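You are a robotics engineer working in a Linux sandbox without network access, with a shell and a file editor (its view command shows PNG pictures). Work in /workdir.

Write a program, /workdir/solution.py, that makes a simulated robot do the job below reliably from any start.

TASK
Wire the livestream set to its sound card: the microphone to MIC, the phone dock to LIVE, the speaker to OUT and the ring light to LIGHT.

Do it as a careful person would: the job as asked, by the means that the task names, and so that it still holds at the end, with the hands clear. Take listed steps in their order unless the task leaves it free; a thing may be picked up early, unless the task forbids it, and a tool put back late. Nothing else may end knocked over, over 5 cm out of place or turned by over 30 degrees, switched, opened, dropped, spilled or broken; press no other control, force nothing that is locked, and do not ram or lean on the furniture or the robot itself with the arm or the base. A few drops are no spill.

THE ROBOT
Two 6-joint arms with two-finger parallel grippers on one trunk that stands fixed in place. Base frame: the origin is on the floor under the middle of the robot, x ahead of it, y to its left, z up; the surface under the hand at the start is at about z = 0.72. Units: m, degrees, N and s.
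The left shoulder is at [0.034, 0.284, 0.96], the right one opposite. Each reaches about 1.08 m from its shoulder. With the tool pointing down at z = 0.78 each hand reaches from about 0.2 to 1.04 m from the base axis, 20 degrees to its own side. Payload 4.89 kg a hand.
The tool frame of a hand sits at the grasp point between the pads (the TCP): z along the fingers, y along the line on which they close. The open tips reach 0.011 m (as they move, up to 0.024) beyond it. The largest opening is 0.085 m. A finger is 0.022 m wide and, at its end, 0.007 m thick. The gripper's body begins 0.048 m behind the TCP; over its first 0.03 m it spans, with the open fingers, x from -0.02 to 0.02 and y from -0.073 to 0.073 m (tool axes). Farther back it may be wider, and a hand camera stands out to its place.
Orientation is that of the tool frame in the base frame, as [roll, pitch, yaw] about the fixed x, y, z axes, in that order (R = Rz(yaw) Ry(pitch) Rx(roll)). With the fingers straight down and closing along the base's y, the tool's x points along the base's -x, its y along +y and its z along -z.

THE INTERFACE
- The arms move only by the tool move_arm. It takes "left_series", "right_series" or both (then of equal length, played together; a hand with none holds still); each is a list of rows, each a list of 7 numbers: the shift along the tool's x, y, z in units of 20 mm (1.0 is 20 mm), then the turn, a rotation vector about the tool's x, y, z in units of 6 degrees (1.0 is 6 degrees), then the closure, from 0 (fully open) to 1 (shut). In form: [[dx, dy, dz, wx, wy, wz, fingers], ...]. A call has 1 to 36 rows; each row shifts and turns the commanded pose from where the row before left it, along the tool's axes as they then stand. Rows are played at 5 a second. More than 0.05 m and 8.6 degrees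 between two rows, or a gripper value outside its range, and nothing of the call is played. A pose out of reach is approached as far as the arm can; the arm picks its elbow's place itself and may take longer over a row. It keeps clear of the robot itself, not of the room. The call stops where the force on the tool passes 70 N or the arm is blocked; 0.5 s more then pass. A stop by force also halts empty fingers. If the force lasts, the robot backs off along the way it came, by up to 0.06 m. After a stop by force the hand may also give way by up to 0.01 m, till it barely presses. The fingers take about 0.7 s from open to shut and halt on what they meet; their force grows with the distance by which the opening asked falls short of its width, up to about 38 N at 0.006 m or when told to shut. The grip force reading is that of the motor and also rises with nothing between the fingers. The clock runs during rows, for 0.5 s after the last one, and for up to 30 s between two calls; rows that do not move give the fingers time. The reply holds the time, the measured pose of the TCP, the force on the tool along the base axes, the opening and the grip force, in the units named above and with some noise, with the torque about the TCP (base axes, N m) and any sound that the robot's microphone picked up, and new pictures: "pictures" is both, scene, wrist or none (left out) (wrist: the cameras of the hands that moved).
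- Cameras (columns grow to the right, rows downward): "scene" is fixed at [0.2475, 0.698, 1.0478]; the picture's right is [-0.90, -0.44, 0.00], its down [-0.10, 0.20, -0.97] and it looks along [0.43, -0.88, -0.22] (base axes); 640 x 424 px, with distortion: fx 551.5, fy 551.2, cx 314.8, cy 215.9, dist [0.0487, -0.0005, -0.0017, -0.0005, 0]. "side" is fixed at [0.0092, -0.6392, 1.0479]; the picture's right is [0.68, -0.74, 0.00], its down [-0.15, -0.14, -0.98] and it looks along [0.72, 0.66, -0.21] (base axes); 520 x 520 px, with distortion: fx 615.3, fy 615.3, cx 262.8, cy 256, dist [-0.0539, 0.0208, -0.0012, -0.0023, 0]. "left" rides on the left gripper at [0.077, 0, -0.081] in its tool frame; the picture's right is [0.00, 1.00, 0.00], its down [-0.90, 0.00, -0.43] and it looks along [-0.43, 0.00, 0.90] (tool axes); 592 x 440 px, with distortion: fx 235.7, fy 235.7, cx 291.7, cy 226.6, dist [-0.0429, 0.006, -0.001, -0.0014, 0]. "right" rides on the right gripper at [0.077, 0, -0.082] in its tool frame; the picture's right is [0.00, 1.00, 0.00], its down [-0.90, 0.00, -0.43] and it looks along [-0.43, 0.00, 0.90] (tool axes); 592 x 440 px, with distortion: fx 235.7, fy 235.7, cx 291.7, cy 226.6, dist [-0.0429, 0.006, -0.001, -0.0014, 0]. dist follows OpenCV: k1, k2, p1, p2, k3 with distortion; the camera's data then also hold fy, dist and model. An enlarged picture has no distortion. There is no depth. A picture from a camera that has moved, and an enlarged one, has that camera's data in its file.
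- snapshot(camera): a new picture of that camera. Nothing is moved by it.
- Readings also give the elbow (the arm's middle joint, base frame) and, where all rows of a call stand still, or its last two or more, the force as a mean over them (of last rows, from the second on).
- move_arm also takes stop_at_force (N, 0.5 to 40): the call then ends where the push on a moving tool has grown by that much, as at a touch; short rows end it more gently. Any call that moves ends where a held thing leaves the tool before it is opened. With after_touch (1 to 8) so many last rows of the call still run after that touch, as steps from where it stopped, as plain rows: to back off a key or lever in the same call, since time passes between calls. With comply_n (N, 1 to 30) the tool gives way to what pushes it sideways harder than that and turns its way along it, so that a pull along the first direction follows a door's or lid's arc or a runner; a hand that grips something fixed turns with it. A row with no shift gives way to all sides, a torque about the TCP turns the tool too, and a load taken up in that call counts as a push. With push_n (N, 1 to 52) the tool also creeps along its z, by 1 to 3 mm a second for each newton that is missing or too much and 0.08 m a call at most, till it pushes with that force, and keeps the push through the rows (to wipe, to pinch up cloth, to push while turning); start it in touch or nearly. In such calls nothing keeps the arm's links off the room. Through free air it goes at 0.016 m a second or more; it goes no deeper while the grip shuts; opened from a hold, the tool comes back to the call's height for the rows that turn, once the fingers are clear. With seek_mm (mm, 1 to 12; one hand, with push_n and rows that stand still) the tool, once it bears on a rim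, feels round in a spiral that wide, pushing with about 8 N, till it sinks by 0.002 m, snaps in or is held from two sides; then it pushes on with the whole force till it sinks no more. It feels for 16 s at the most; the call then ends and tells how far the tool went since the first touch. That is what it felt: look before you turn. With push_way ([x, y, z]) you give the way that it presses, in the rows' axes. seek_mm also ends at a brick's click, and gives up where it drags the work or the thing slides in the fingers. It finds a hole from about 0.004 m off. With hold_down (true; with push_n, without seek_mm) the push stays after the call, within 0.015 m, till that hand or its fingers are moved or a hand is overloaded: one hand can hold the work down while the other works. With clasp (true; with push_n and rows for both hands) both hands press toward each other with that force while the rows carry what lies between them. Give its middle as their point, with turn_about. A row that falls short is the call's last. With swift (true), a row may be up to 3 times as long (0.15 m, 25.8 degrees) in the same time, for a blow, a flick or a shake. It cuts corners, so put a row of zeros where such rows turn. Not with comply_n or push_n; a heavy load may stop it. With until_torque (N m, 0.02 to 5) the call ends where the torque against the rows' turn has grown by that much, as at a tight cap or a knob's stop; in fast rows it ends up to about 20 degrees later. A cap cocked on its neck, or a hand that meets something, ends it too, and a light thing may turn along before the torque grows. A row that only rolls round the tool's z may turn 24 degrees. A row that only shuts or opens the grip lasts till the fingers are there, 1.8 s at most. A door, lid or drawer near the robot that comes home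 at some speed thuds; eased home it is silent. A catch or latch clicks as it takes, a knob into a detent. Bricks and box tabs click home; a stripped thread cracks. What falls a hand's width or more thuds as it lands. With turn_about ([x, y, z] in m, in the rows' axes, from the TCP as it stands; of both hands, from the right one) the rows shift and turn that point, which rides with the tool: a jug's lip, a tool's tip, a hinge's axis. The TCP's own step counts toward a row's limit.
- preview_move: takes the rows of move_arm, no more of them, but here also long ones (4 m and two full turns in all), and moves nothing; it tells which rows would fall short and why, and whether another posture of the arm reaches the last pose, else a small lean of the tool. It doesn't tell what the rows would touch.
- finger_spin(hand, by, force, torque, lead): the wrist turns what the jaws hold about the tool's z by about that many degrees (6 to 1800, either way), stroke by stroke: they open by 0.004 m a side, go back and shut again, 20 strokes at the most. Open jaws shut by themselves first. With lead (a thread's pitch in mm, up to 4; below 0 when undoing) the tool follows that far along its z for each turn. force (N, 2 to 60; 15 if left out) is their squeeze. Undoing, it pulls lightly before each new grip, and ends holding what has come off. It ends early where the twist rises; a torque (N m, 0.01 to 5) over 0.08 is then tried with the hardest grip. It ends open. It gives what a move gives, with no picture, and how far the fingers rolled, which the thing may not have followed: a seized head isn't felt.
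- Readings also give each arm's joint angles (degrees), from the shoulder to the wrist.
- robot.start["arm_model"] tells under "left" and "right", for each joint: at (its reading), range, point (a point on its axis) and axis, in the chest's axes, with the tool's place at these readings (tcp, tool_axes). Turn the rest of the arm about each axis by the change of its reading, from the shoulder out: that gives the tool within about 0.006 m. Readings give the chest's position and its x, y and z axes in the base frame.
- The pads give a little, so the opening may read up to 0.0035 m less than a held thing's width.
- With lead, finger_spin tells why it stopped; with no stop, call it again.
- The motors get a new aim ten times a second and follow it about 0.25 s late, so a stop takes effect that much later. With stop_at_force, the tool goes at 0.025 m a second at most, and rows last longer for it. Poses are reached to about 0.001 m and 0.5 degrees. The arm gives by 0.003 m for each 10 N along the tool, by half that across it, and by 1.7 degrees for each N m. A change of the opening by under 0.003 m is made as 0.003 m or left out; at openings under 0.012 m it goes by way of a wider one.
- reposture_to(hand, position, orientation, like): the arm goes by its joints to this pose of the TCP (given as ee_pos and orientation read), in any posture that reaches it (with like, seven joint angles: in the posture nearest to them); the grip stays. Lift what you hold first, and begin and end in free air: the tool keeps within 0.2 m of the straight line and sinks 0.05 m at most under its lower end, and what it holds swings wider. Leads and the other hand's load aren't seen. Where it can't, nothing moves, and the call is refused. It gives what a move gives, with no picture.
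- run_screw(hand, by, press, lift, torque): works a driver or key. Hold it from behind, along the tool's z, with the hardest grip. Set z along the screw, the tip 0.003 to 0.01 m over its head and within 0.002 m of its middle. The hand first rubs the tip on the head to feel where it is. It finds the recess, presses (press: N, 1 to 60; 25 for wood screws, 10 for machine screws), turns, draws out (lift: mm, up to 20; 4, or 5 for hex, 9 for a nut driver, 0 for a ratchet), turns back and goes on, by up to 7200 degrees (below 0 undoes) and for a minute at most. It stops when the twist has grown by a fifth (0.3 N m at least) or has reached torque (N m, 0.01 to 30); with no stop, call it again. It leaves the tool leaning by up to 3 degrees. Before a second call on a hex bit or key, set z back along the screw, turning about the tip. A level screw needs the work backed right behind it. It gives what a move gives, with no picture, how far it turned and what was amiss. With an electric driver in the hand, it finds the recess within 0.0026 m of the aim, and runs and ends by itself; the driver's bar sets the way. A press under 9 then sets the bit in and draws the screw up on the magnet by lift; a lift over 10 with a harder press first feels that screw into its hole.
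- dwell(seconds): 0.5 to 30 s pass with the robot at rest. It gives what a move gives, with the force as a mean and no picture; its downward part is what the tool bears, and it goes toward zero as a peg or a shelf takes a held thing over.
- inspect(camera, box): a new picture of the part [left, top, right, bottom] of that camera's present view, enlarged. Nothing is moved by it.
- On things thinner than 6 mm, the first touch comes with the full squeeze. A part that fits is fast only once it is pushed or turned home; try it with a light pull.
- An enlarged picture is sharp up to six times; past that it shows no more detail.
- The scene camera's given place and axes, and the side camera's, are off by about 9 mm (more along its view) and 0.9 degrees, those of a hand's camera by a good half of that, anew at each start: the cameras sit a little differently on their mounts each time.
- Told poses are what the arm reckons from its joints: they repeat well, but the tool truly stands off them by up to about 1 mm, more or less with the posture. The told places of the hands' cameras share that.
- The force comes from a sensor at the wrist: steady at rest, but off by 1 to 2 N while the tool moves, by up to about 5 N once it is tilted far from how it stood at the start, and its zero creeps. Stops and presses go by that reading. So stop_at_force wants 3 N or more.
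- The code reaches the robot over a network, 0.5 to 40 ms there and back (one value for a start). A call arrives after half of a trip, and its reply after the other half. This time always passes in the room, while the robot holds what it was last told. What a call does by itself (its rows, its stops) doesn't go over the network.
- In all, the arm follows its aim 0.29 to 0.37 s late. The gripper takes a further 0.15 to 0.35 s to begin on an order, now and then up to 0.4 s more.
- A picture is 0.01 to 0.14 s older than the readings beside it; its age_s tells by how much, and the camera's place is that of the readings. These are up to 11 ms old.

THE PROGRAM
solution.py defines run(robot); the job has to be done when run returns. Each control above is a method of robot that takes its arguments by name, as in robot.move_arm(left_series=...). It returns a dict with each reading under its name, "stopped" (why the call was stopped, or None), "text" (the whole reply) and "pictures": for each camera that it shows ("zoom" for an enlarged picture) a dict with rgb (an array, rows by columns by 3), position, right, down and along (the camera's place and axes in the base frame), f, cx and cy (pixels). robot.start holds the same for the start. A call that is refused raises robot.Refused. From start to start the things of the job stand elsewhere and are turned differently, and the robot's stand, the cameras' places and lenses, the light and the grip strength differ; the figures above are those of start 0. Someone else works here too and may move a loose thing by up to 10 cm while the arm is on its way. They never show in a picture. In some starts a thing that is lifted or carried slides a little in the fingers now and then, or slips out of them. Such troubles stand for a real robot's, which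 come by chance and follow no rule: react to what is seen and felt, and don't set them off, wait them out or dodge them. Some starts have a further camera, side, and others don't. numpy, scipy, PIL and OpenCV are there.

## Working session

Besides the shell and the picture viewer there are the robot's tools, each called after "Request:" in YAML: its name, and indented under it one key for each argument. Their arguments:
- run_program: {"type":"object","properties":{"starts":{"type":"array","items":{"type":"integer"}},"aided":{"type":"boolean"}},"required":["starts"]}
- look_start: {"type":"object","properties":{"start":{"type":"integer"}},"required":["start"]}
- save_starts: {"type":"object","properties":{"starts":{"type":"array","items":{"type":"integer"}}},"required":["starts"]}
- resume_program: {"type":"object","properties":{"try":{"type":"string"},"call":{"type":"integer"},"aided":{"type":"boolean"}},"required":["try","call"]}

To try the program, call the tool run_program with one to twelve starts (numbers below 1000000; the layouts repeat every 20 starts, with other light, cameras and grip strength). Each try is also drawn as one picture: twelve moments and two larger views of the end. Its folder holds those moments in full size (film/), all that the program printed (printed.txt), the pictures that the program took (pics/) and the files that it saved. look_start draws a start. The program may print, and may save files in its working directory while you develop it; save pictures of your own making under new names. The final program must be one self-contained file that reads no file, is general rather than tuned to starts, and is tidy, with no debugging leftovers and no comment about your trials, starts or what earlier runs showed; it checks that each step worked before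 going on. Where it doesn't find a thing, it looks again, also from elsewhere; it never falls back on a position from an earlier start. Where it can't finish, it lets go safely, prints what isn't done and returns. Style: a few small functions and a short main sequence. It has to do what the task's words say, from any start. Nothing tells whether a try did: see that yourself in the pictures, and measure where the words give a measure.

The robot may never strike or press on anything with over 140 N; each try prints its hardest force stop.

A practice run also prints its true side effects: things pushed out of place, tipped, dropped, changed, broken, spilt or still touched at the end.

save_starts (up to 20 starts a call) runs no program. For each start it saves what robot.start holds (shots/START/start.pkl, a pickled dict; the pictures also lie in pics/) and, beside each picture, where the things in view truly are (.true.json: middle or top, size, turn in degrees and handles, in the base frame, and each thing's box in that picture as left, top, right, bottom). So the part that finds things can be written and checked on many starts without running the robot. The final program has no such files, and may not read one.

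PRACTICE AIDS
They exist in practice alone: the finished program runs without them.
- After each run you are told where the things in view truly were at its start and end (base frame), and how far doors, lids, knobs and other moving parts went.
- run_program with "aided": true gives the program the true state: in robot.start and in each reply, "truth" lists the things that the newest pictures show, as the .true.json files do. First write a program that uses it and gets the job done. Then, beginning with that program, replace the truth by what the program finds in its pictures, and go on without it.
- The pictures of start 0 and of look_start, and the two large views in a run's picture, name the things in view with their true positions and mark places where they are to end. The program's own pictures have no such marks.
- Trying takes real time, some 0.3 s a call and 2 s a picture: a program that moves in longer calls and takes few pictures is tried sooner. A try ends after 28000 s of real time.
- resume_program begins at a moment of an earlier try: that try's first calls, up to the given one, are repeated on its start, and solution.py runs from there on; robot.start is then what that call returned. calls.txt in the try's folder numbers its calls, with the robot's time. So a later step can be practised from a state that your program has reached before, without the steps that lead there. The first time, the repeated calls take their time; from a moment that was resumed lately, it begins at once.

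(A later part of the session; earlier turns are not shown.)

View /workdir/v/m2.png

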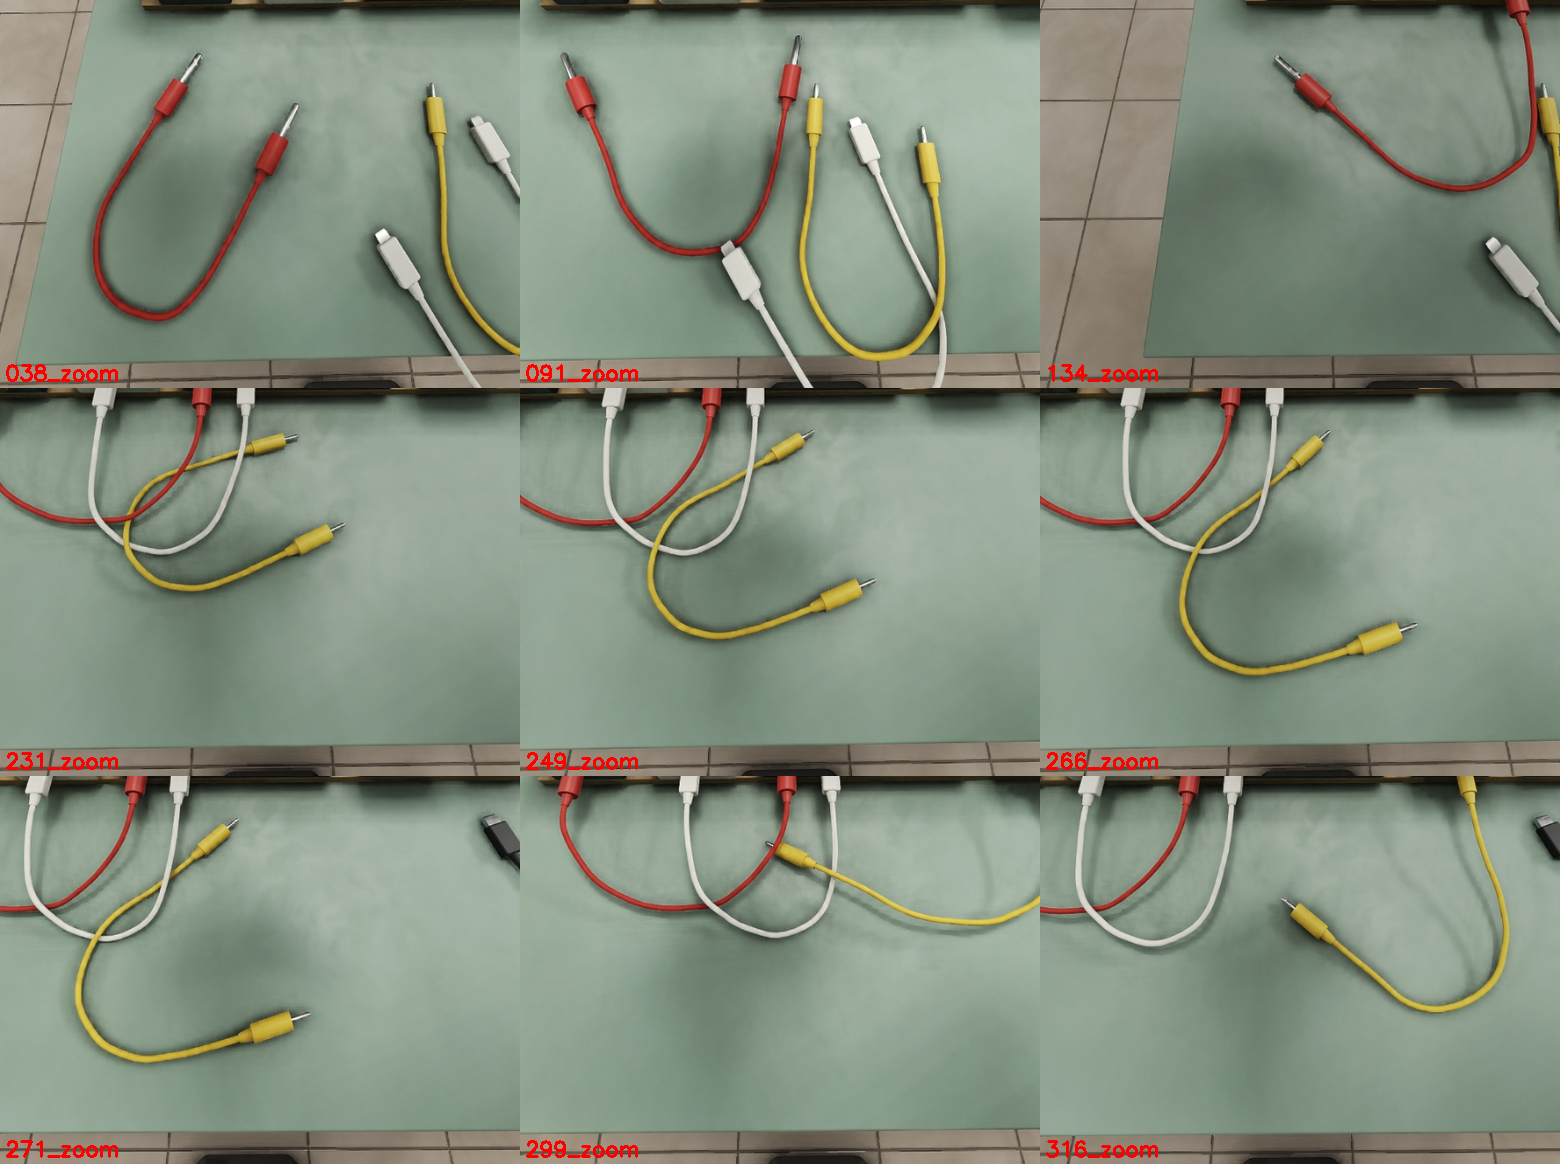

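```bash
cd /workdir && ls && cat final.sh && wc -l core.py debug.py && cat core.py
```

```text
base.py
body.py
cal0.py
core.py
core_v1.py
core_v2.py
core_v3.py
core_v4.py
core_v5.py
debug.py
ev.py
ev2.pkl
ev2.py
exp2.py
exp3.py
explib.py
faults.py
final.sh
final_v5.py
geo.py
lg.sh
mkres.py
mont.py
off.py
pics
plans.py
pre.py
raws.py
runs
shots
solution.py
start0
survey_main.py
t1.py
t2.py
t3.py
t4.py
t5.py
t6.py
v
vis.py
x_push.py
#!/bin/bash
grep -v '^ *\(note\|trace\|held_picture\|plan_picture\)(' core.py > solution.py
python3 -c "import solution" && awk 'length>120{print FILENAME": "FNR": "length}' solution.py; wc solution.py
  623 core.py
   51 debug.py
  674 total
"""Wires the livestream set to its sound card with the right hand.

Work is done in the set's frame: the origin is on the table under the card's middle socket,
x points into the sockets, y along the set toward the microphone, z up. Units: m, degrees, N.
"""
from collections import namedtuple
from itertools import product

import cv2
import numpy as np
from scipy.optimize import least_squares
from scipy.spatial.transform import Rotation

End = namedtuple("End", "name y colour width height pin")  # a socket and the plug that belongs in it
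Spot = namedtuple("Spot", "point heading score")           # a plug's body as seen on the table
Hold = namedtuple("Hold", "point heading widths play")     # a place for the fingers, and what they may find

LEADS = [(End("MIC", 0.072, "red", 0.015, 0.015, 0.030), End("microphone", 0.250, "red", 0.015, 0.015, 0.030)),
         (End("dock", 0.152, "white", 0.014, 0.010, 0.007), End("LIVE", 0.036, "white", 0.014, 0.010, 0.007)),
         (End("speaker", -0.155, "yellow", 0.012, 0.012, 0.014), End("OUT", -0.036, "yellow", 0.012, 0.012, 0.014)),
         (End("LIGHT", -0.072, "black", 0.017, 0.011, 0.010), End("ring light", -0.252, "black", 0.012, 0.012, 0.010))]
ENDS = [end for lead in LEADS for end in lead]
BODY, CABLE_WIDTH, CABLE_REACH = 0.028, 0.003, 0.26
TABLE_Z, SOCKET_Z, DISC_RADIUS = 0.72, 0.036, 0.010
PADS = np.array([(0.0275, 0.036 * i, 0.061) for i in range(-2, 3)])
PAD_HUES = [46, 133, 275, 203, 4]

LOOKOUTS = [(0.58, -0.05), (0.55, -0.20), (0.70, -0.20), (0.50, 0.15), (0.45, -0.05), (0.55, -0.35)]
PAD_VIEWS = [(0.0, 0.20, 0, -10), (0.0, 0.16, 35, 15), (0.0, 0.16, -35, 15), (0.0, 0.14, 0, 45)]
DISC_VIEWS = [(0.17, 0.11, -35, 30), (0.10, 0.08, 0, 10), (0.03, 0.11, 40, 30), (0.0, 0.12, 0, 45),
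              (-0.05, 0.11, -40, 30), (-0.12, 0.08, 0, 10), (-0.18, 0.11, 35, 30)]
LEAN, MAX_HEADING, WRIST_RANGE, MAX_OPENING = 15, 135, 165, 0.085
MM = 0.001
X, Y, Z = np.eye(3)


class Trouble(Exception):
    """A step did not work."""


# ---------------------------------------------------------------- geometry

def turn(axes, degrees):
    return Rotation.from_euler(axes, degrees, degrees=True).as_matrix()


def tool(heading=0.0, lean=0.0):
    """Tool axes with the fingers down, their tips leaning toward the heading."""
    return turn("yz", [-lean, heading]) @ np.diag([-1.0, 1.0, -1.0])


def ahead(place, distance):
    return place.point + distance * turn("z", place.heading)[:, 0]


def clearance(heading):
    """How far from the set the fingers must stay for the hand to clear it."""
    return np.interp(abs(heading), [15, 45, 90, MAX_HEADING], [0.02, 0.06, 0.085, 0.155])


def socket(end):
    return np.array([0.0, end.y, SOCKET_Z])


def span(a, b):
    """Distance as seen from above."""
    return np.linalg.norm((a - b)[..., :2], axis=-1)


def grid(xs, ys, zs):
    return np.stack(np.meshgrid(xs, ys, zs, indexing="ij"), -1).squeeze()


def ramp(value, low, high):
    return np.clip((value - low) / (high - low), 0, 1).astype(np.float32)


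PLAN = grid(np.arange(-0.29, 0.0, MM), np.arange(-0.42, 0.37, MM), 0.005)
TABLE = (PLAN[..., 0] > -0.248) & (PLAN[..., 0] < -0.010) & (PLAN[..., 1] < 0.340)


def cell(point):
    return tuple(np.rint((point - PLAN[0, 0])[:2] / MM).astype(int).clip(0, np.subtract(TABLE.shape, 1)))


def least(cost):
    """The point on the table where a map over the plan is lowest."""
    return PLAN[np.unravel_index(cost.argmin(), cost.shape)] * [1, 1, 0]


class View:
    """A hand camera's picture, placed in the set's frame and corrected for the camera's true mount."""

    def __init__(self, picture, frame=np.zeros(4), mount=np.zeros(6)):
        told = np.column_stack([picture["right"], picture["down"], picture["along"]])
        self.picture = picture
        self.position = (picture["position"] + told @ mount[:3] - frame[:3]) @ turn("z", frame[3])
        self.axes = turn("z", -frame[3]) @ told @ turn("xyz", mount[3:])

    def pixels(self, points):
        p = self.picture
        local = (points - self.position) @ self.axes
        x, y = np.moveaxis(local[..., :2] / np.maximum(local[..., 2:], MM), -1, 0)
        k1, k2, p1, p2, _ = p.get("dist", np.zeros(5))
        r2 = x * x + y * y
        gain = 1 + k1 * r2 + k2 * r2 * r2
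        u = p["f"] * (x * gain + 2 * p1 * x * y + p2 * (r2 + 2 * x * x)) + p["cx"]
        v = p["f"] * (y * gain + 2 * p2 * x * y + p1 * (r2 + 2 * y * y)) + p["cy"]
        return np.stack([u, v], -1)

    def sample(self, points):
        """Colours at a grid of points; zero outside the picture."""
        image = cv2.GaussianBlur(np.maximum(self.picture["rgb"], 1).astype(np.float32), (0, 0), 0.6)
        return cv2.remap(image, self.pixels(points).astype(np.float32), None, cv2.INTER_LINEAR)


class Arm:
    """One arm, moved in a frame given by its origin and heading in the base frame."""

    def __init__(self, robot, side):
        self.robot, self.side, self.reply = robot, side, robot.start
        self.frame, self.mount, self.opening = np.zeros(4), np.zeros(6), MAX_OPENING

    def reading(self, name):
        return np.array(self.reply[f"{self.side}_{name}"])

    @property
    def position(self):
        return (self.reading("ee_pos") - self.frame[:3]) @ turn("z", self.frame[3])

    @property
    def axes(self):
        return turn("z", -self.frame[3]) @ turn("xyz", self.reading("orientation"))

    @property
    def force(self):
        return self.reading("force") @ turn("z", self.frame[3])

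    def can_face(self, heading):
        present = np.degrees(np.arctan2(-self.axes[0, 1], self.axes[1, 1]))
        return abs(heading) <= MAX_HEADING and abs(self.reading("joint angles")[-1] + present - heading) < WRIST_RANGE

    def play(self, rows, **options):
        """Plays the rows; false if they were stopped."""
        for i in range(0, len(rows), 36):
            series = [[*map(float, row), float(1 - self.opening / MAX_OPENING)] for row in rows[i:i + 36]]
            self.reply = self.robot.move_arm(**{f"{self.side}_series": series}, **options)
            if self.reply["stopped"]:
                return False
        return True

    def go(self, position, axes=None, step=0.03, **options):
        shift, start = position - self.position, self.axes
        spin = Rotation.from_matrix(np.eye(3) if axes is None else start.T @ axes).as_rotvec(degrees=True)
        count = int(max(np.linalg.norm(shift) / step, np.linalg.norm(spin) / 7)) + 1
        frames = [start @ Rotation.from_rotvec(spin * i / count, degrees=True).as_matrix() for i in range(count)]
        return self.play([np.r_[shift @ frame / 0.02, spin / 6] / count for frame in frames], **options)

    def rise(self, height):
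        if self.position[2] < height:
            self.go(np.r_[self.position[:2], height])

    def feel(self, position, axes=None, limit=5):
        """Goes slowly and gives up at a light touch."""
        if np.linalg.norm(position - self.position) < 0.002:
            return self.go(position, axes)
        return self.go(position, axes, step=0.01, stop_at_force=limit)

    def grip(self, opening):
        self.opening = min(opening, MAX_OPENING)
        self.play(np.zeros((4, 6)))
        return float(self.reading("finger_gap"))

    def look(self, box=None):
        if box is None:
            picture = self.robot.snapshot(camera=self.side)["pictures"][self.side]
        else:
            picture = self.robot.inspect(camera=self.side, box=box)["pictures"]["zoom"]
        return View(picture, self.frame, self.mount)


# ---------------------------------------------------------------- finding the set

def find_pads(picture):
    """The sound card's row of five coloured pads in the base frame, or None."""
    view, step = View(picture), 0.002
    offsets = np.arange(-0.6, 0.6, step)
    points = grid(view.position[0] + 0.2 + offsets, view.position[1] + offsets, TABLE_Z + PADS[0, 2])
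    cast = picture["rgb"].mean((0, 1)).astype(np.float32)
    balanced = view.sample(points) / 255 * cast.mean() / cast
    hue, saturation, value = np.moveaxis(cv2.cvtColor(balanced, cv2.COLOR_RGB2HSV), -1, 0)
    vivid = ramp(saturation * value, 0, 0.15)
    pads = [cv2.blur(vivid * (np.abs((hue - pad + 180) % 360 - 180) < 22), (7, 7)) for pad in PAD_HUES]
    middles = np.argwhere(pads[2] >= 0.5 * pads[2].max())[:5000, None]
    across = turn("z", np.arange(360))[:, :2, 1] / step
    places = [np.rint(middles + y * across).astype(int).clip(0, len(offsets) - 1).reshape(-1, 2) for y in PADS[:, 1]]
    scores = np.prod([pad[tuple(at.T)] for pad, at in zip(pads, places)], 0)
    if scores.max() < 0.2:
        return None
    near = [span(points, points[tuple(at[scores.argmax()])]) < 0.02 for at in places]
    return np.array([np.average(points[m], 0, pad[m] ** 2) for pad, m in zip(pads, near)])


def find_disc(view, end):
    """The pixel at the middle of the grey disc around a socket, or None."""
    sight = socket(end) - view.position
    if sight[0] < 0.5 * np.linalg.norm(sight):
        return None
    step, half = 0.00025, 48
    radius = np.hypot(*np.mgrid[-half:half + 1, -half:half + 1]) * step
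    disc = ((radius < DISC_RADIUS) != (end.name == "dock")).astype(np.float32)  # the dock is lighter than its disc
    rim = (np.abs(radius - DISC_RADIUS) < 0.002).astype(np.float32)
    offsets = np.arange(-0.02, 0.02, step)
    points = socket(end) + grid(0.0, offsets, offsets)
    scores = cv2.matchTemplate(view.sample(points).mean(-1), disc, cv2.TM_CCOEFF_NORMED, mask=rim)
    scores[~(np.abs(scores) < 1)] = 0
    i, j = np.unravel_index(scores.argmax(), scores.shape)
    return view.pixels(points[i + half, j + half]) if scores[i, j] > 0.72 else None


def sight_pads(view):
    pads = find_pads(view.picture)
    return [] if pads is None else list(zip(PADS, View(view.picture).pixels(pads)))


def sight_discs(view):
    found = [(socket(end), find_disc(view, end)) for end in ENDS]
    return [(point, pixel) for point, pixel in found if pixel is not None]


def calibrate(arm, poses, sight):
    """Fits the set's frame and the camera's mount to landmarks seen from several poses; counts those that agree."""
    seen = []
    for y, z, heading, lean in poses:
        arm.go([0, y, z] + turn("z", heading) @ [-0.1, 0, 0], tool(heading, lean))
        view = arm.look()
        seen += [(view.picture, point, pixel) for point, pixel in sight(view)]

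    def misfit(x):
        errors = [View(picture, x[:4], x[4:]).pixels(point) - pixel for picture, point, pixel in seen]
        return np.r_[np.ravel(errors), x[4:7] / 0.01, x[7:]]

    fit = least_squares(misfit, np.r_[arm.frame, arm.mount], loss="soft_l1", f_scale=0.5, x_scale="jac")
    arm.frame, arm.mount = fit.x[:4], fit.x[4:]
    note("calibrated", np.sum(np.hypot(*fit.fun[:-6].reshape(-1, 2).T) < 1.5), len(seen), arm.frame, arm.mount)
    return np.sum(np.hypot(*fit.fun[:-6].reshape(-1, 2).T) < 1.5)


def find_set(arm):
    """Puts the arm into the set's frame."""
    for x, y in LOOKOUTS:
        arm.frame, arm.mount = np.zeros(4), np.zeros(6)
        arm.rise(1.1)
        arm.go([x, y, 1.1], tool(0, LEAN))
        pads = find_pads(arm.look().picture)
        if pads is None:
            continue
        across = pads[-1] - pads[0]
        heading = np.degrees(np.arctan2(-across[0], across[1]))
        arm.frame = np.r_[pads[2] - turn("z", heading) @ PADS[2], heading]
        arm.go([-0.1, 0, 0.38], tool())
        if calibrate(arm, PAD_VIEWS, sight_pads) >= 10 and calibrate(arm, DISC_VIEWS, sight_discs) >= 18:
            return
    raise Trouble("the sound card was not found")


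# ---------------------------------------------------------------- finding plugs and cables

def lead_covers(view):
    """For each lead's colour, how far each cell of the plan is covered by it, judged against the bare table."""
    plan = view.sample(PLAN)
    seen = TABLE & (cv2.erode(plan[..., 0], np.ones((5, 5))) > 0)
    table = np.median(plan[seen], 0)
    alike = seen & (np.ptp(np.log((plan + 8) / (table + 8)), axis=-1) < 0.12)
    bare = cv2.medianBlur(np.where(alike[..., None], plan, table).astype(np.uint8), 51)
    r, g, b = np.moveaxis(np.log((plan + 8) / (bare + 8.0)), -1, 0)
    light, grey = (r + g + b) / 3, cv2.GaussianBlur((r + b) / 2 - g, (0, 0), 0.8)
    covers = {"red": ramp(r - g, 0.35, 0.75),
              "yellow": ramp(g - b, 0.25, 0.55) * ramp(r - g, 0.8, 0.5) * ramp(light, -0.9, -0.6),
              "white": ramp(light, 0.04, 0.16) * ramp(grey, 0.015, 0.04) * ramp(r - b, 0.18, 0.12),
              "black": np.maximum(ramp(light, -0.1, -0.25) * ramp(grey, 0.02, 0.06), ramp(light, -0.6, -1.0))}
    covers["black"] *= 1 - cv2.dilate(covers["red"] + covers["yellow"], np.ones((5, 5))).clip(0, 1)
    return {colour: cover * seen for colour, cover in covers.items()}


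def match(cover, heading, *boxes):
    """Weighted mean cover in boxes (weight, back, front, inner, outer) on both sides of a heading, at each cell."""
    offsets = np.arange(-45, 46) * MM
    along, across = np.moveaxis(grid(offsets, offsets, 0.0) @ turn("z", heading)[:, :2], -1, 0)
    stencil = 0
    for weight, back, front, inner, outer in boxes:
        inside = (ramp(np.minimum(along - back, front - along), -MM / 2, MM / 2)
                  * ramp(np.minimum(np.abs(across) - inner, outer - np.abs(across)), -MM / 2, MM / 2))
        stencil = stencil + weight * inside / inside.sum()
    return cv2.filter2D(cover, -1, stencil)


def find_plugs(cover, end):
    """Places where a body of this plug's size has its cable behind it and bare table around it."""
    half, side = BODY / 2, end.width / 2
    shape = [(0.8, -half, half, -1, side), (0.2, -half - 0.02, -half, -1, 0.002),
             (-0.6, -half, half, side + MM, side + 0.004), (-0.2, half + MM, half + 0.006, -1, side),
             (-0.2, -half - 0.005, -half - MM, 0.0045, side + 0.002)]
    headings = np.arange(-180, 180, 5)
    scores = np.stack([match(cover, heading, *shape) - 0.05 * (abs(heading) > 100) for heading in headings])
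    best, found = scores.max(0), []
    while best.max() > 0.5 and len(found) < 4:
        point = least(-best)
        found.append(Spot(point, headings[scores[(..., *cell(point))].argmax()], best.max()))
        best[span(PLAN, point) < 0.02] = 0
    return found


def cables(cover, shortest=0.04):
    """The cover without its short pieces, such as bright pins and glints on the table."""
    _, labels, boxes, _ = cv2.connectedComponentsWithStats((cover > 0.5).astype(np.uint8))
    return cover * (labels > 0) * (np.hypot(boxes[:, 2], boxes[:, 3]) * MM > shortest)[labels]


def distance_from(mask):
    return cv2.distanceTransform((mask == 0).astype(np.uint8), cv2.DIST_L2, 3) * MM


class Scene:
    """The leads in one picture. A lead with both ends done stands out from the set as an arch."""

    def __init__(self, arm, done, box=None):
        view = arm.look(box)
        self.arm, self.done, self.eye, self.covers = arm, done, view.position, lead_covers(view)

    def others(self, colour):
        return cables(sum(cover for other, cover in self.covers.items() if other != colour), 0.028)

    def loose_plugs(self, lead):
        """The lead's plugs on the table, each under the end that its size and side suit best."""
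        seated = [socket(end) - 0.02 * X for end in lead if end in self.done]
        options = [[(end, spot) for spot in find_plugs(self.covers[end.colour], end)
                    if all(span(spot.point, point) > 0.03 for point in seated)]
                   for end in lead if end not in self.done]
        choices = [[option] for option in sum(options, [])]
        choices += [pair for pair in product(*options) if span(pair[0][1].point, pair[-1][1].point) > 0.015]
        return dict(max(choices, default=[], key=lambda c: sum(spot.score + spot.point[1] * end.y for end, spot in c)))

    def confirm(self, lead, guess, rough):
        """The end and spot of a plug that was seen roughly here, or None. Its size overrules the guess."""
        found = [(end, spot) for end in lead if end not in self.done
                 for spot in find_plugs(self.covers[end.colour], end) if span(spot.point, rough.point) < 0.015]
        return max(found, default=None, key=lambda plug: (plug[1].score, plug[0] == guess))

    def filled(self, end):
        """Whether a lead of the right colour stands out from the socket."""
        ray = socket(end) - 0.038 * X - self.eye
        i, j = cell(self.eye + ray * (PLAN[0, 0, 2] - self.eye[2]) / ray[2])
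        return self.covers[end.colour][i - 6:i + 6, j - 7:j + 8].max(1).mean() > 0.4

    def arch_distance(self, target=None):
        """Distance from the arches and what they enclose; the inside of one that spans the target's socket is free."""
        zone = np.zeros(TABLE.shape, np.uint8)
        for a, b in filter(self.done.issuperset, LEADS):
            cable = (cables(self.covers[a.colour]) > 0) & (np.abs(PLAN[..., 1] - (a.y + b.y) / 2) < 0.13)
            zone[cable] = 1
            if target is None or (target.y - a.y) * (target.y - b.y) > 0:
                outline = np.vstack([np.argwhere(cable), cell(socket(a)), cell(socket(b))])
                cv2.fillConvexPoly(zone, cv2.convexHull(outline[:, ::-1].astype(np.int32)), 1)
        return distance_from(zone)

    def finger_room(self, colour, heading, width, play, attempt=0):
        """Where the fingers can come down around something this wide and meet no other lead, nor the hand the set."""
        inner, outer = width / 2 + MM, width / 2 + play + 0.009
        load = (match(self.others(colour), heading, (1, -0.013, 0.013, inner, outer))
                + match(self.covers[colour], heading, (1, -0.013, 0.013, inner + 0.003, outer)))
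        return (load < 0.015 * 1.4 ** attempt) & (PLAN[..., 0] < -clearance(heading)) & self.arm.can_face(heading)

    def under_arch(self, end, spot):
        arches = self.arch_distance(end)
        return arches[cell(ahead(spot, BODY / 2 + end.pin))] < 0.008 or arches[cell(ahead(spot, -0.01))] < 0.025

    def plug_hold(self, lead, end, spot, attempt):
        """A hold on the plug's body, or None. Later attempts put up with more clutter."""
        arches, widths = self.arch_distance(end), [other.width for other in lead if other not in self.done]
        if arches[cell(ahead(spot, BODY / 2 + end.pin))] < 0.008:
            return None
        for play in (0.0055, 0.0035):
            room = self.finger_room(end.colour, spot.heading, max(widths), play, attempt) & (arches > 0.025)
            for shift in (-0.004, -0.007, -0.001, -0.010, 0.002):
                if room[cell(ahead(spot, shift))]:
                    return Hold(ahead(spot, shift), spot.heading, widths, play)
        return None

    def cable_hold(self, colour, near):
        """The nearest hold on a straight, free stretch of cable."""
        cable, clear, holds = cables(self.covers[colour]), self.arch_distance() > 0.025, []
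        for heading in range(-85, 90, 10):
            line = match(cable, heading, (1, -0.012, 0.012, -1, 0.0015))
            fits = (line > 0.6) & clear & self.finger_room(colour, heading, CABLE_WIDTH, 0.006)
            cost = np.where(fits, span(PLAN, near) - 0.02 * line, 1)
            holds.append((cost.min(), heading, least(cost)))
        cost, heading, point = min(holds)
        if cost > 0.15:
            raise Trouble("no free stretch of cable")
        return Hold(point, heading, [CABLE_WIDTH], 0.006)

    def lead_in_way(self, end, spot):
        """The colour of a loose lead that lies against this plug, or None."""
        loose = [a.colour for a, b in LEADS if a.colour != end.colour and self.done.isdisjoint((a, b))]
        return next((c for c in loose if distance_from(cables(self.covers[c]))[cell(spot.point)] < 0.028), None)

    def free_shift(self, lead, spot, hold, swing, attempt):
        """A drag that takes a plug to bare table, with its lead neither pulled taut nor over the edge."""
        spring = 0.025 * len(self.done.intersection(lead))  # a lead with one end in springs back
        room = np.minimum(distance_from(self.others(lead[0].colour)), self.arch_distance() - 0.01 - spring)
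        shifts = (PLAN - spot.point) * [1, 1, 0]
        fits = (PLAN[..., 0] > -0.19) & (PLAN[..., 0] < -max(0.07, clearance(spot.heading + swing) + 0.01))
        fits &= hold.point[0] + shifts[..., 0] < -clearance(hold.heading + swing)
        for x, y, _ in (plug.point for plug in self.loose_plugs(lead).values()):
            fits &= (shifts[..., 0] >= min(0, -0.2 - x)) & (np.abs(shifts[..., 1] + y) < 0.32)
        for end in self.done.intersection(lead):
            fits &= span(hold.point + shifts, socket(end)) < CABLE_REACH - span(hold.point, spot.point)
        if not fits.any():
            raise Trouble("no place to drag the plug to")
        length, wanted = span(PLAN, spot.point), min(0.02 + spring + 0.008 * attempt, 0.08)
        cost = length + 0.4 * np.abs(shifts[..., 1]) + 2 * shifts[..., 0].clip(0)
        cost += 5 * (wanted - length).clip(0) + 10 * (0.032 - room).clip(0)
        return least(np.where(fits, cost, np.inf)) - spot.point


def overview(arm, done, y=-0.03):
    arm.rise(0.1)
    arm.go([-0.11, y, 0.25], tool())
    return Scene(arm, done)


def close_view(arm, done, y):
    arm.go([-0.083, y, 0.2], tool())
    return Scene(arm, done, [126, 0, 458, 248])


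def search(arm, lead, done):
    """An overview that shows loose plugs of the lead, and those plugs."""
    for y in (-0.03, -0.22, 0.15):
        scene = overview(arm, done, y)
        plugs = scene.loose_plugs(lead)
        if plugs:
            return scene, plugs
    raise Trouble("no loose plug was seen")


# ---------------------------------------------------------------- handling leads

def take(arm, hold):
    """Grips with the fingers' heels just above the hold's point and checks the width of what they hold."""
    axes = tool(hold.heading, LEAN)
    position = ahead(hold, -0.011) + MM * Z - axes @ [0.011, 0, 0.024]
    arm.opening = max(hold.widths) + 2 * hold.play
    arm.go(position + 0.07 * Z - 0.03 * X * (hold.point[0] > -0.06), axes)
    arm.go(position + 0.045 * Z)
    if not arm.feel(position + 0.002 * Z, axes, 4):
        raise Trouble("something is in the fingers' way")
    arm.go(position, axes)
    gap = arm.grip(0)
    note("  took", gap, arm.position - position, arm.force)
    if all(abs(gap - width) > 0.0017 for width in hold.widths):
        raise Trouble(f"the fingers missed and closed to {gap:.4f} m")
    return position


def let_go(arm):
    """Opens the fingers a little and draws them back."""
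    if arm.opening == 0:
        arm.grip(arm.reading("finger_gap") + 0.008)
    if arm.position[2] < 0.1:
        arm.feel(arm.position - 0.05 * arm.axes[:, 2], limit=8)


def drag(arm, hold, shift, swing=0):
    """Pulls a lead over the table by its cable, first away from the set, then along it."""
    note("  drag", hold.point, hold.heading, "by", shift, swing)
    position = take(arm, hold)
    turned = tool(hold.heading + swing, LEAN)
    path = [(position + 0.006 * Z, None), (position + shift * X + 0.006 * Z, None),
            (position + shift + 0.006 * Z, turned), (position + shift + 0.002 * Z, turned)]
    if not all(arm.feel(*pose, limit=4) for pose in path):
        raise Trouble("the lead caught while it was dragged")


def push_home(arm, travel, most):
    """Pushes straight in, step by step, and takes the load off again; true if the plug was heard to snap in."""
    deepest, rest, home = arm.position[0] + travel, arm.force[0], False
    for _ in range(30):
        moved = arm.go(arm.position + 0.0025 * X)
        home |= "snap" in arm.reply["text"]
        trace(arm, deepest, rest)
        if not moved or rest - arm.force[0] > (12 if home else most) or arm.position[0] > deepest:
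            break
    trace(arm, home)
    for _ in range(6):
        if rest - arm.force[0] > 3:
            arm.go(arm.position - (rest - arm.force[0]) / 7000 * X)
    return home


def insert(arm, end, tip):
    """Carries the held plug, whose tip is given in the tool's frame, over the arches and into its socket."""
    axes = tool(0, LEAN)
    mouth = socket(end) - axes @ tip
    over = mouth - 0.008 * X + 0.025 * Z
    path = [(np.r_[arm.position[:2], over[2]], None), (over, axes), (mouth - 0.008 * X, axes)]
    if not all(arm.feel(*pose) for pose in path):
        raise Trouble("the plug caught or slipped on the way")
    arm.go(mouth - 0.004 * X, axes)
    held_picture(arm, "pre")
    if not push_home(arm, end.pin + 0.010, 40):
        arm.go(mouth - 0.02 * X, step=0.005)
        raise Trouble("the plug did not go in")


def plug_in(arm, lead, guess, spot, hold):
    """Takes a plug to the socket that its width fits, and returns that end; sets it down if it does not go in."""
    note("  hold", guess.name, *hold)
    position = take(arm, hold)
    end = min(lead, key=lambda other: (abs(other.width - arm.reading("finger_gap")), other != guess))
    tip = ahead(spot, BODY / 2 + end.pin) + end.height / 2 * Z
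    try:
        insert(arm, end, (tip - arm.position) @ arm.axes * [1, 0, 1])
    except Trouble:
        if arm.reading("finger_gap") > CABLE_WIDTH:
            arm.feel(np.r_[arm.position[:2], position[2] + 0.002], limit=3)
        raise
    return end


def press_home(arm, end):
    """Feels for a plug in the socket and presses it home; false if there is none."""
    note("  press", end.name)
    try:
        take(arm, Hold(socket(end) - [BODY / 2 + 0.007, 0, end.height / 2], 0, [end.width], 0.008))
        push_home(arm, 0.008, 25)
        return True
    except Trouble:
        return False
    finally:
        let_go(arm)


# ---------------------------------------------------------------- the job

def make_room(arm, whole, near, lead, end, spot, attempt):
    """Drags another lead off the plug, or the plug out into the open."""
    other = near.lead_in_way(end, spot)
    if other and attempt % 3 < 2 and not near.under_arch(end, spot):
        drag(arm, near.cable_hold(other, spot.point), -0.06 * Y)
    else:
        hold = near.cable_hold(end.colour, ahead(spot, -0.035))
        swing = 0 if arm.can_face(spot.heading) else -50 * np.sign(spot.heading)
        drag(arm, hold, whole.free_shift(lead, spot, hold, swing, attempt), swing)


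def advance(arm, lead, done, attempt, stuck):
    """Plugs in one end of the lead, or else makes room at one. A plug under an arch is seen to first."""
    whole, plugs = search(arm, lead, done)
    covered = {end: spot for end, spot in plugs.items() if attempt < 3 and whole.under_arch(end, spot)}
    blocked = []
    for guess, rough in (covered or plugs).items():
        near = close_view(arm, done, rough.point[1])
        plug = near.confirm(lead, guess, rough)
        plan_picture(near, {plug[0].name: plug[1]} if plug else {})
        hold = plug and not stuck and near.plug_hold(lead, *plug, attempt)
        if hold:
            done.add(plug_in(arm, lead, *plug, hold))
            return
        if plug or stuck:
            blocked.append((near, plug or (guess, rough)))
    if not blocked:
        raise Trouble("the plug was gone at a closer look")
    near, plug = blocked[0]
    make_room(arm, whole, near, lead, *plug, attempt)


def wire(arm, lead, done):
    """Works on a lead until both ends are in; false if there was trouble, which may have loosened a plug."""
    troubles, stuck = 0, False
    for attempt in range(12):
        if done.issuperset(lead):
            break
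        try:
            advance(arm, lead, done, attempt, stuck)
            stuck = False
        except Trouble as trouble:
            note("  TROUBLE", trouble)
            print(f"{lead[0].colour} lead: {trouble}")
            troubles += 1
            stuck = troubles % 3 == 0
        let_go(arm)
    return troubles == 0


def check(arm, done, doubtful):
    """Looks at all sockets, and settles by touch those that are in doubt."""
    scene = overview(arm, done)
    for end in ENDS:
        if (end in done) != scene.filled(end) or end in done & doubtful:
            done.discard(end)
            if press_home(arm, end):
                done.add(end)


def run(robot):
    spare, arm, done = Arm(robot, "left"), Arm(robot, "right"), set()
    try:
        spare.rise(1.12)
        spare.go([0.35, 0.55, 1.12])
        find_set(arm)
        for _ in range(3):
            doubtful = {end for lead in LEADS if not wire(arm, lead, done) for end in lead}
            check(arm, done, doubtful)
            if done.issuperset(ENDS):
                break
        arm.rise(0.25)
    except (Trouble, robot.Refused) as trouble:
        print(trouble)
        let_go(arm)
    missing = [end.name for end in ENDS if end not in done]
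    print("Not plugged in: " + ", ".join(missing) if missing else "All four leads are plugged in.")
```

```bash
cd /workdir && ./final.sh && cat debug.py && cat lg.sh && cat plans.py && cat off.py && ls runs | tail -40
```

```text
  613  3649 28369 solution.py


# ---- development aids
import pickle as _pickle
_LOG = open("log.txt", "w"); _VIEWS = []; _ROBOT = []; _TRACE = []
def note(*a):
    np.set_printoptions(precision=4, suppress=True, linewidth=200)
    print(f"[{len(_VIEWS):3d}]", *[round(float(x), 4) if isinstance(x, (float, np.floating)) else x for x in a], file=_LOG, flush=True)
def said(arm):
    return [l for l in arm.reply["text"].split("\n") if not l.startswith(("left", "right", "chest", "t:"))]
def trace(arm, a, rest=None):
    if rest is None:
        note("  push", "SNAP" if a else "FAIL", "peak", max(f for _, f, _ in _TRACE), *[f"{x:.0f}:{f}{s}" for x, f, s in _TRACE[-6:]]); _TRACE.clear()
    else:
        _TRACE.append(((arm.position[0] - a + 0.006) * 1000, round(rest - arm.force[0]), "!" * ("snap" in arm.reply["text"])))
_look = Arm.look
def _logged(self, box=None):
    view = _look(self, box)
    _VIEWS.append(dict(picture=view.picture, rig=self.frame, mount=self.mount, position=self.position, axes=self.axes, truth=_ROBOT[0].last.get("truth"), tag=""))
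    return view
Arm.look = _logged
def held_picture(arm, tag):
    if tag == "pre":
        arm.look([236, 205, 348, 325]); _VIEWS[-1]["tag"] = tag
def plan_picture(maps, spot):
    _VIEWS[-1]["tag"] = "close"; note("  sees", {k: (v.point[:2].round(3).tolist(), int(v.heading), round(float(v.score), 2)) for k, v in spot.items()})
class _Spy:
    def __init__(s, robot): s.robot, s.start, s.last, s.calls, s.Refused = robot, robot.start, robot.start, 0, robot.Refused
    def __getattr__(s, name):
        def call(**k):
            s.last = getattr(s.robot, name)(**k); s.calls += 1
            if s.last.get("stopped"): note("     stop in call", s.calls, s.last["stopped"][:130])
            heard = [l for l in s.last["text"].split("\n") if l.startswith("heard") and l != "heard: snap"]
            if heard: note("     call", s.calls, heard)
            return s.last
        return call
def _verdict():
    d = _VIEWS[-1]; out = []
    for t in d["truth"] or []:
        if t["name"].endswith("plug"):
            c = (np.array(t["centre"]) - np.r_[d["rig"][:2], 0.72]) @ turn("z", d["rig"][3])
            end = min(ENDS, key=lambda e: abs(e.y - c[1]))
            ok = abs(end.y - c[1]) < 0.002 and abs(c[2] - SOCKET_Z) < 0.002
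            out.append(f"{t['name'][0]}:{end.name}({c[0]*1000:.0f})" if ok else f"{t['name'][0]}:LOOSE{(c*1000).round().astype(int)}")
    note("VERDICT", *out)
_run = run
def run(robot):
    _ROBOT.append(_Spy(robot))
    try: _run(_ROBOT[0])
    finally:
        _verdict(); _pickle.dump(_VIEWS, open("views.pkl", "wb"))
#!/bin/bash
grep -v "  plug \|calibrated\|  took" runs/$1/log.txt | sed -e "s/stopped in row \([0-9]*\) (right hand): the force on the tool changed.*/FEEL row \1/; s/  */ /g; s/0\.\([0-9]\)/.\1/g; s/'//g" | cut -c1-${2:-150}
"""plans.py run cols k1 k2 ... : plan views"""
exec(open('off.py').read())
V=load(sys.argv[1]); ims=[]
for k in map(int,sys.argv[3:]):
    im=view(V[k]).sample(PLAN)[::-1,::-1,::-1].astype(np.uint8).copy()
    cv2.putText(im,str(k),(5,280),0,0.7,(0,0,255),2); ims.append(im)
cv2.imwrite('v/m.png',montage(ims,int(sys.argv[2])))
import pickle, sys, time
exec(open('/workdir/core.py').read())
np.set_printoptions(precision=4, suppress=True, linewidth=200)
def note(*a): print(*a)
def load(run): return pickle.load(open(f'/workdir/runs/{run}/views.pkl','rb'))
def view(d): return View(d['picture'], d['rig'], d['mount'])
from mont import montage
E={e.name:e for e in ENDS}
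def true_plugs(d):
    out=[]
    for t in d['truth'] or []:
        if t['name'].endswith('plug'):
            c=(np.array(t['centre'])-np.r_[d['rig'][:2],0.72])@turn('z',d['rig'][3])
            out.append((t['name'].split()[0],c,(t['yaw']+90-d['rig'][3]+180)%360-180,t['tilt']))
    return out
class Mock:
    def __init__(s,d): s.d=d
    def look(s,box=None): return view(s.d)
    def can_face(s,h): return abs(h)<=MAX_HEADING and (s.d['rig'][3]<45 or h<=90)
def scene(d,names): return Scene(Mock(d),{E[n] for n in names})
def show(sc,d):
    im=view(d).sample(PLAN).astype(np.uint8).copy()
    c=np.zeros_like(im)
    for k,col in dict(red=(255,0,0),yellow=(255,255,0),white=(255,255,255),black=(0,120,255)).items():
        c=np.maximum(c,(sc.covers[k][...,None]*col).astype(np.uint8))
    return np.vstack([im[::-1,::-1,::-1],c[::-1,::-1,::-1]])
014_start35
015_start21
015_start26
015_start28
015_start31
015_start33
015_start38
016_start22
016_start23
016_start24
016_start39
016_start46
016_start48
017_start20
017_start27
017_start30
017_start32
017_start34
017_start36
017_start37
017_start42
018_start40
018_start43
018_start45
018_start49
019_start45
019_start51
019_start53
019_start56
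020_start1000
020_start10909
020_start2101
020_start3202
020_start4303
020_start5404
020_start6505
020_start7606
020_start8707
020_start9808
021_start7606
```

```bash
cd /workdir && ls runs/020_start7606 runs/020_start7606/pics | head -80; cat runs/020_start7606/printed.txt; ./lg.sh 016_start46
```

```text
runs/020_start7606:
calls.txt
film
film.png
pics
printed.txt
solution.py

runs/020_start7606/pics:
000_left.json
000_left.png
000_right.json
000_right.png
000_scene.json
000_scene.png
000_side.json
000_side.png
006_right.json
006_right.png
010_right.json
010_right.png
012_right.json
012_right.png
015_right.json
015_right.png
017_right.json
017_right.png
019_right.json
019_right.png
022_right.json
022_right.png
024_right.json
024_right.png
026_right.json
026_right.png
029_right.json
029_right.png
031_right.json
031_right.png
033_right.json
033_right.png
036_right.json
036_right.png
038_zoom.json
038_zoom.png
081_right.json
081_right.png
084_zoom.json
084_zoom.png
124_right.json
124_right.png
126_zoom.json
126_zoom.png
153_right.json
153_right.png
156_zoom.json
156_zoom.png
183_right.json
183_right.png
185_zoom.json
185_zoom.png
218_right.json
218_right.png
221_zoom.json
221_zoom.png
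248_right.json
248_right.png
250_zoom.json
250_zoom.png
265_right.json
265_right.png
267_zoom.json
267_zoom.png
281_right.json
281_right.png
284_zoom.json
284_zoom.png
299_right.json
299_right.png
301_zoom.json
yellow lead: the plug did not go in
yellow lead: the lead caught while it was dragged
All four leads are plugged in.
[ 14] sees {MIC: ([-.092, .207], -20, .93)}
[ 14] hold MIC [-.0958 .2084 0. ] -20 .015 .0055
[ 15] push SNAP peak 19 -7:10 -5:9 -2:9 0:9 2:11! 3:19
[ 17] sees {microphone: ([-.075, .243], 45, .94)}
[ 17] hold microphone [-.0778 .2402 0. ] 45 .015 .0055
[ 18] push SNAP peak 12 -10:8 -9:12 -6:12 -4:11 -1:12 1:12!
[ 20] sees {dock: ([-.091, .005], 5, .87)}
[ 20] hold dock [-.095 .0047 0. ] 5 .014 .0055
[ 21] push SNAP peak 13 -6:0 -4:2 -3:6 -2:9 1:8 2:13!
[ 23] sees {LIVE: ([-.086, -.073], -65, .75)}
[ 23] hold LIVE [-.0877 -.0694 0. ] -65 .014 .0055
[ 24] push SNAP peak 13 -3:0 -2:2 -0:7 1:11 3:10! 5:13
[ 26] sees {speaker: ([-.099, -.032], -85, .87)}
[ 27] sees {OUT: ([-.098, -.008], -15, .77)}
[ 27] drag [-.102 .014 0. ] -85 by [-.02 0. 0. ] 0
[ 29] sees {speaker: ([-.117, -.028], -90, .96)}
[ 29] hold speaker [-.117 -.03 0. ] -90 .012 .0055
[ 30] push SNAP peak 23 -9:11 -6:8 -6:15 -5:22 -3:23 0:18!
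[ 32] sees {OUT: ([-.201, .029], 175, .9)}
[ 32] drag [-.166 .026 0. ] -5 by [ .011 -.019 0. ] -50
[ 34] sees {OUT: ([-.174, .068], 120, .92)}
[ 34] hold OUT [-.172 .0645 0. ] 120 .012 .0055
[ 35] push SNAP peak 19 -8:8 -5:6 -4:12 -4:19 -2:19 2:15!
[ 37] sees {LIGHT: ([-.139, -.176], -35, .9)}
[ 37] hold LIGHT [-.1423 -.1737 0. ] -35 .017 .0055
[ 38] push SNAP peak 14 -10:1 -8:4 -7:8 -6:13 -3:10! -1:14
[ 40] sees {ring light: ([-.168, -.249], -85, .91)}
[ 40] hold ring light [-.1683 -.245 0. ] -85 .012 .0055
[ 41] push SNAP peak 15 -9:1 -8:5 -6:6 -5:11 -4:15 -1:15!
[ 42] VERDICT r:microphone(1) r:MIC(1) w:dock(-11) w:LIVE(-11) y:OUT(-7) y:speaker(-7) b:LIGHT(-10) b:ring light(-11)
```

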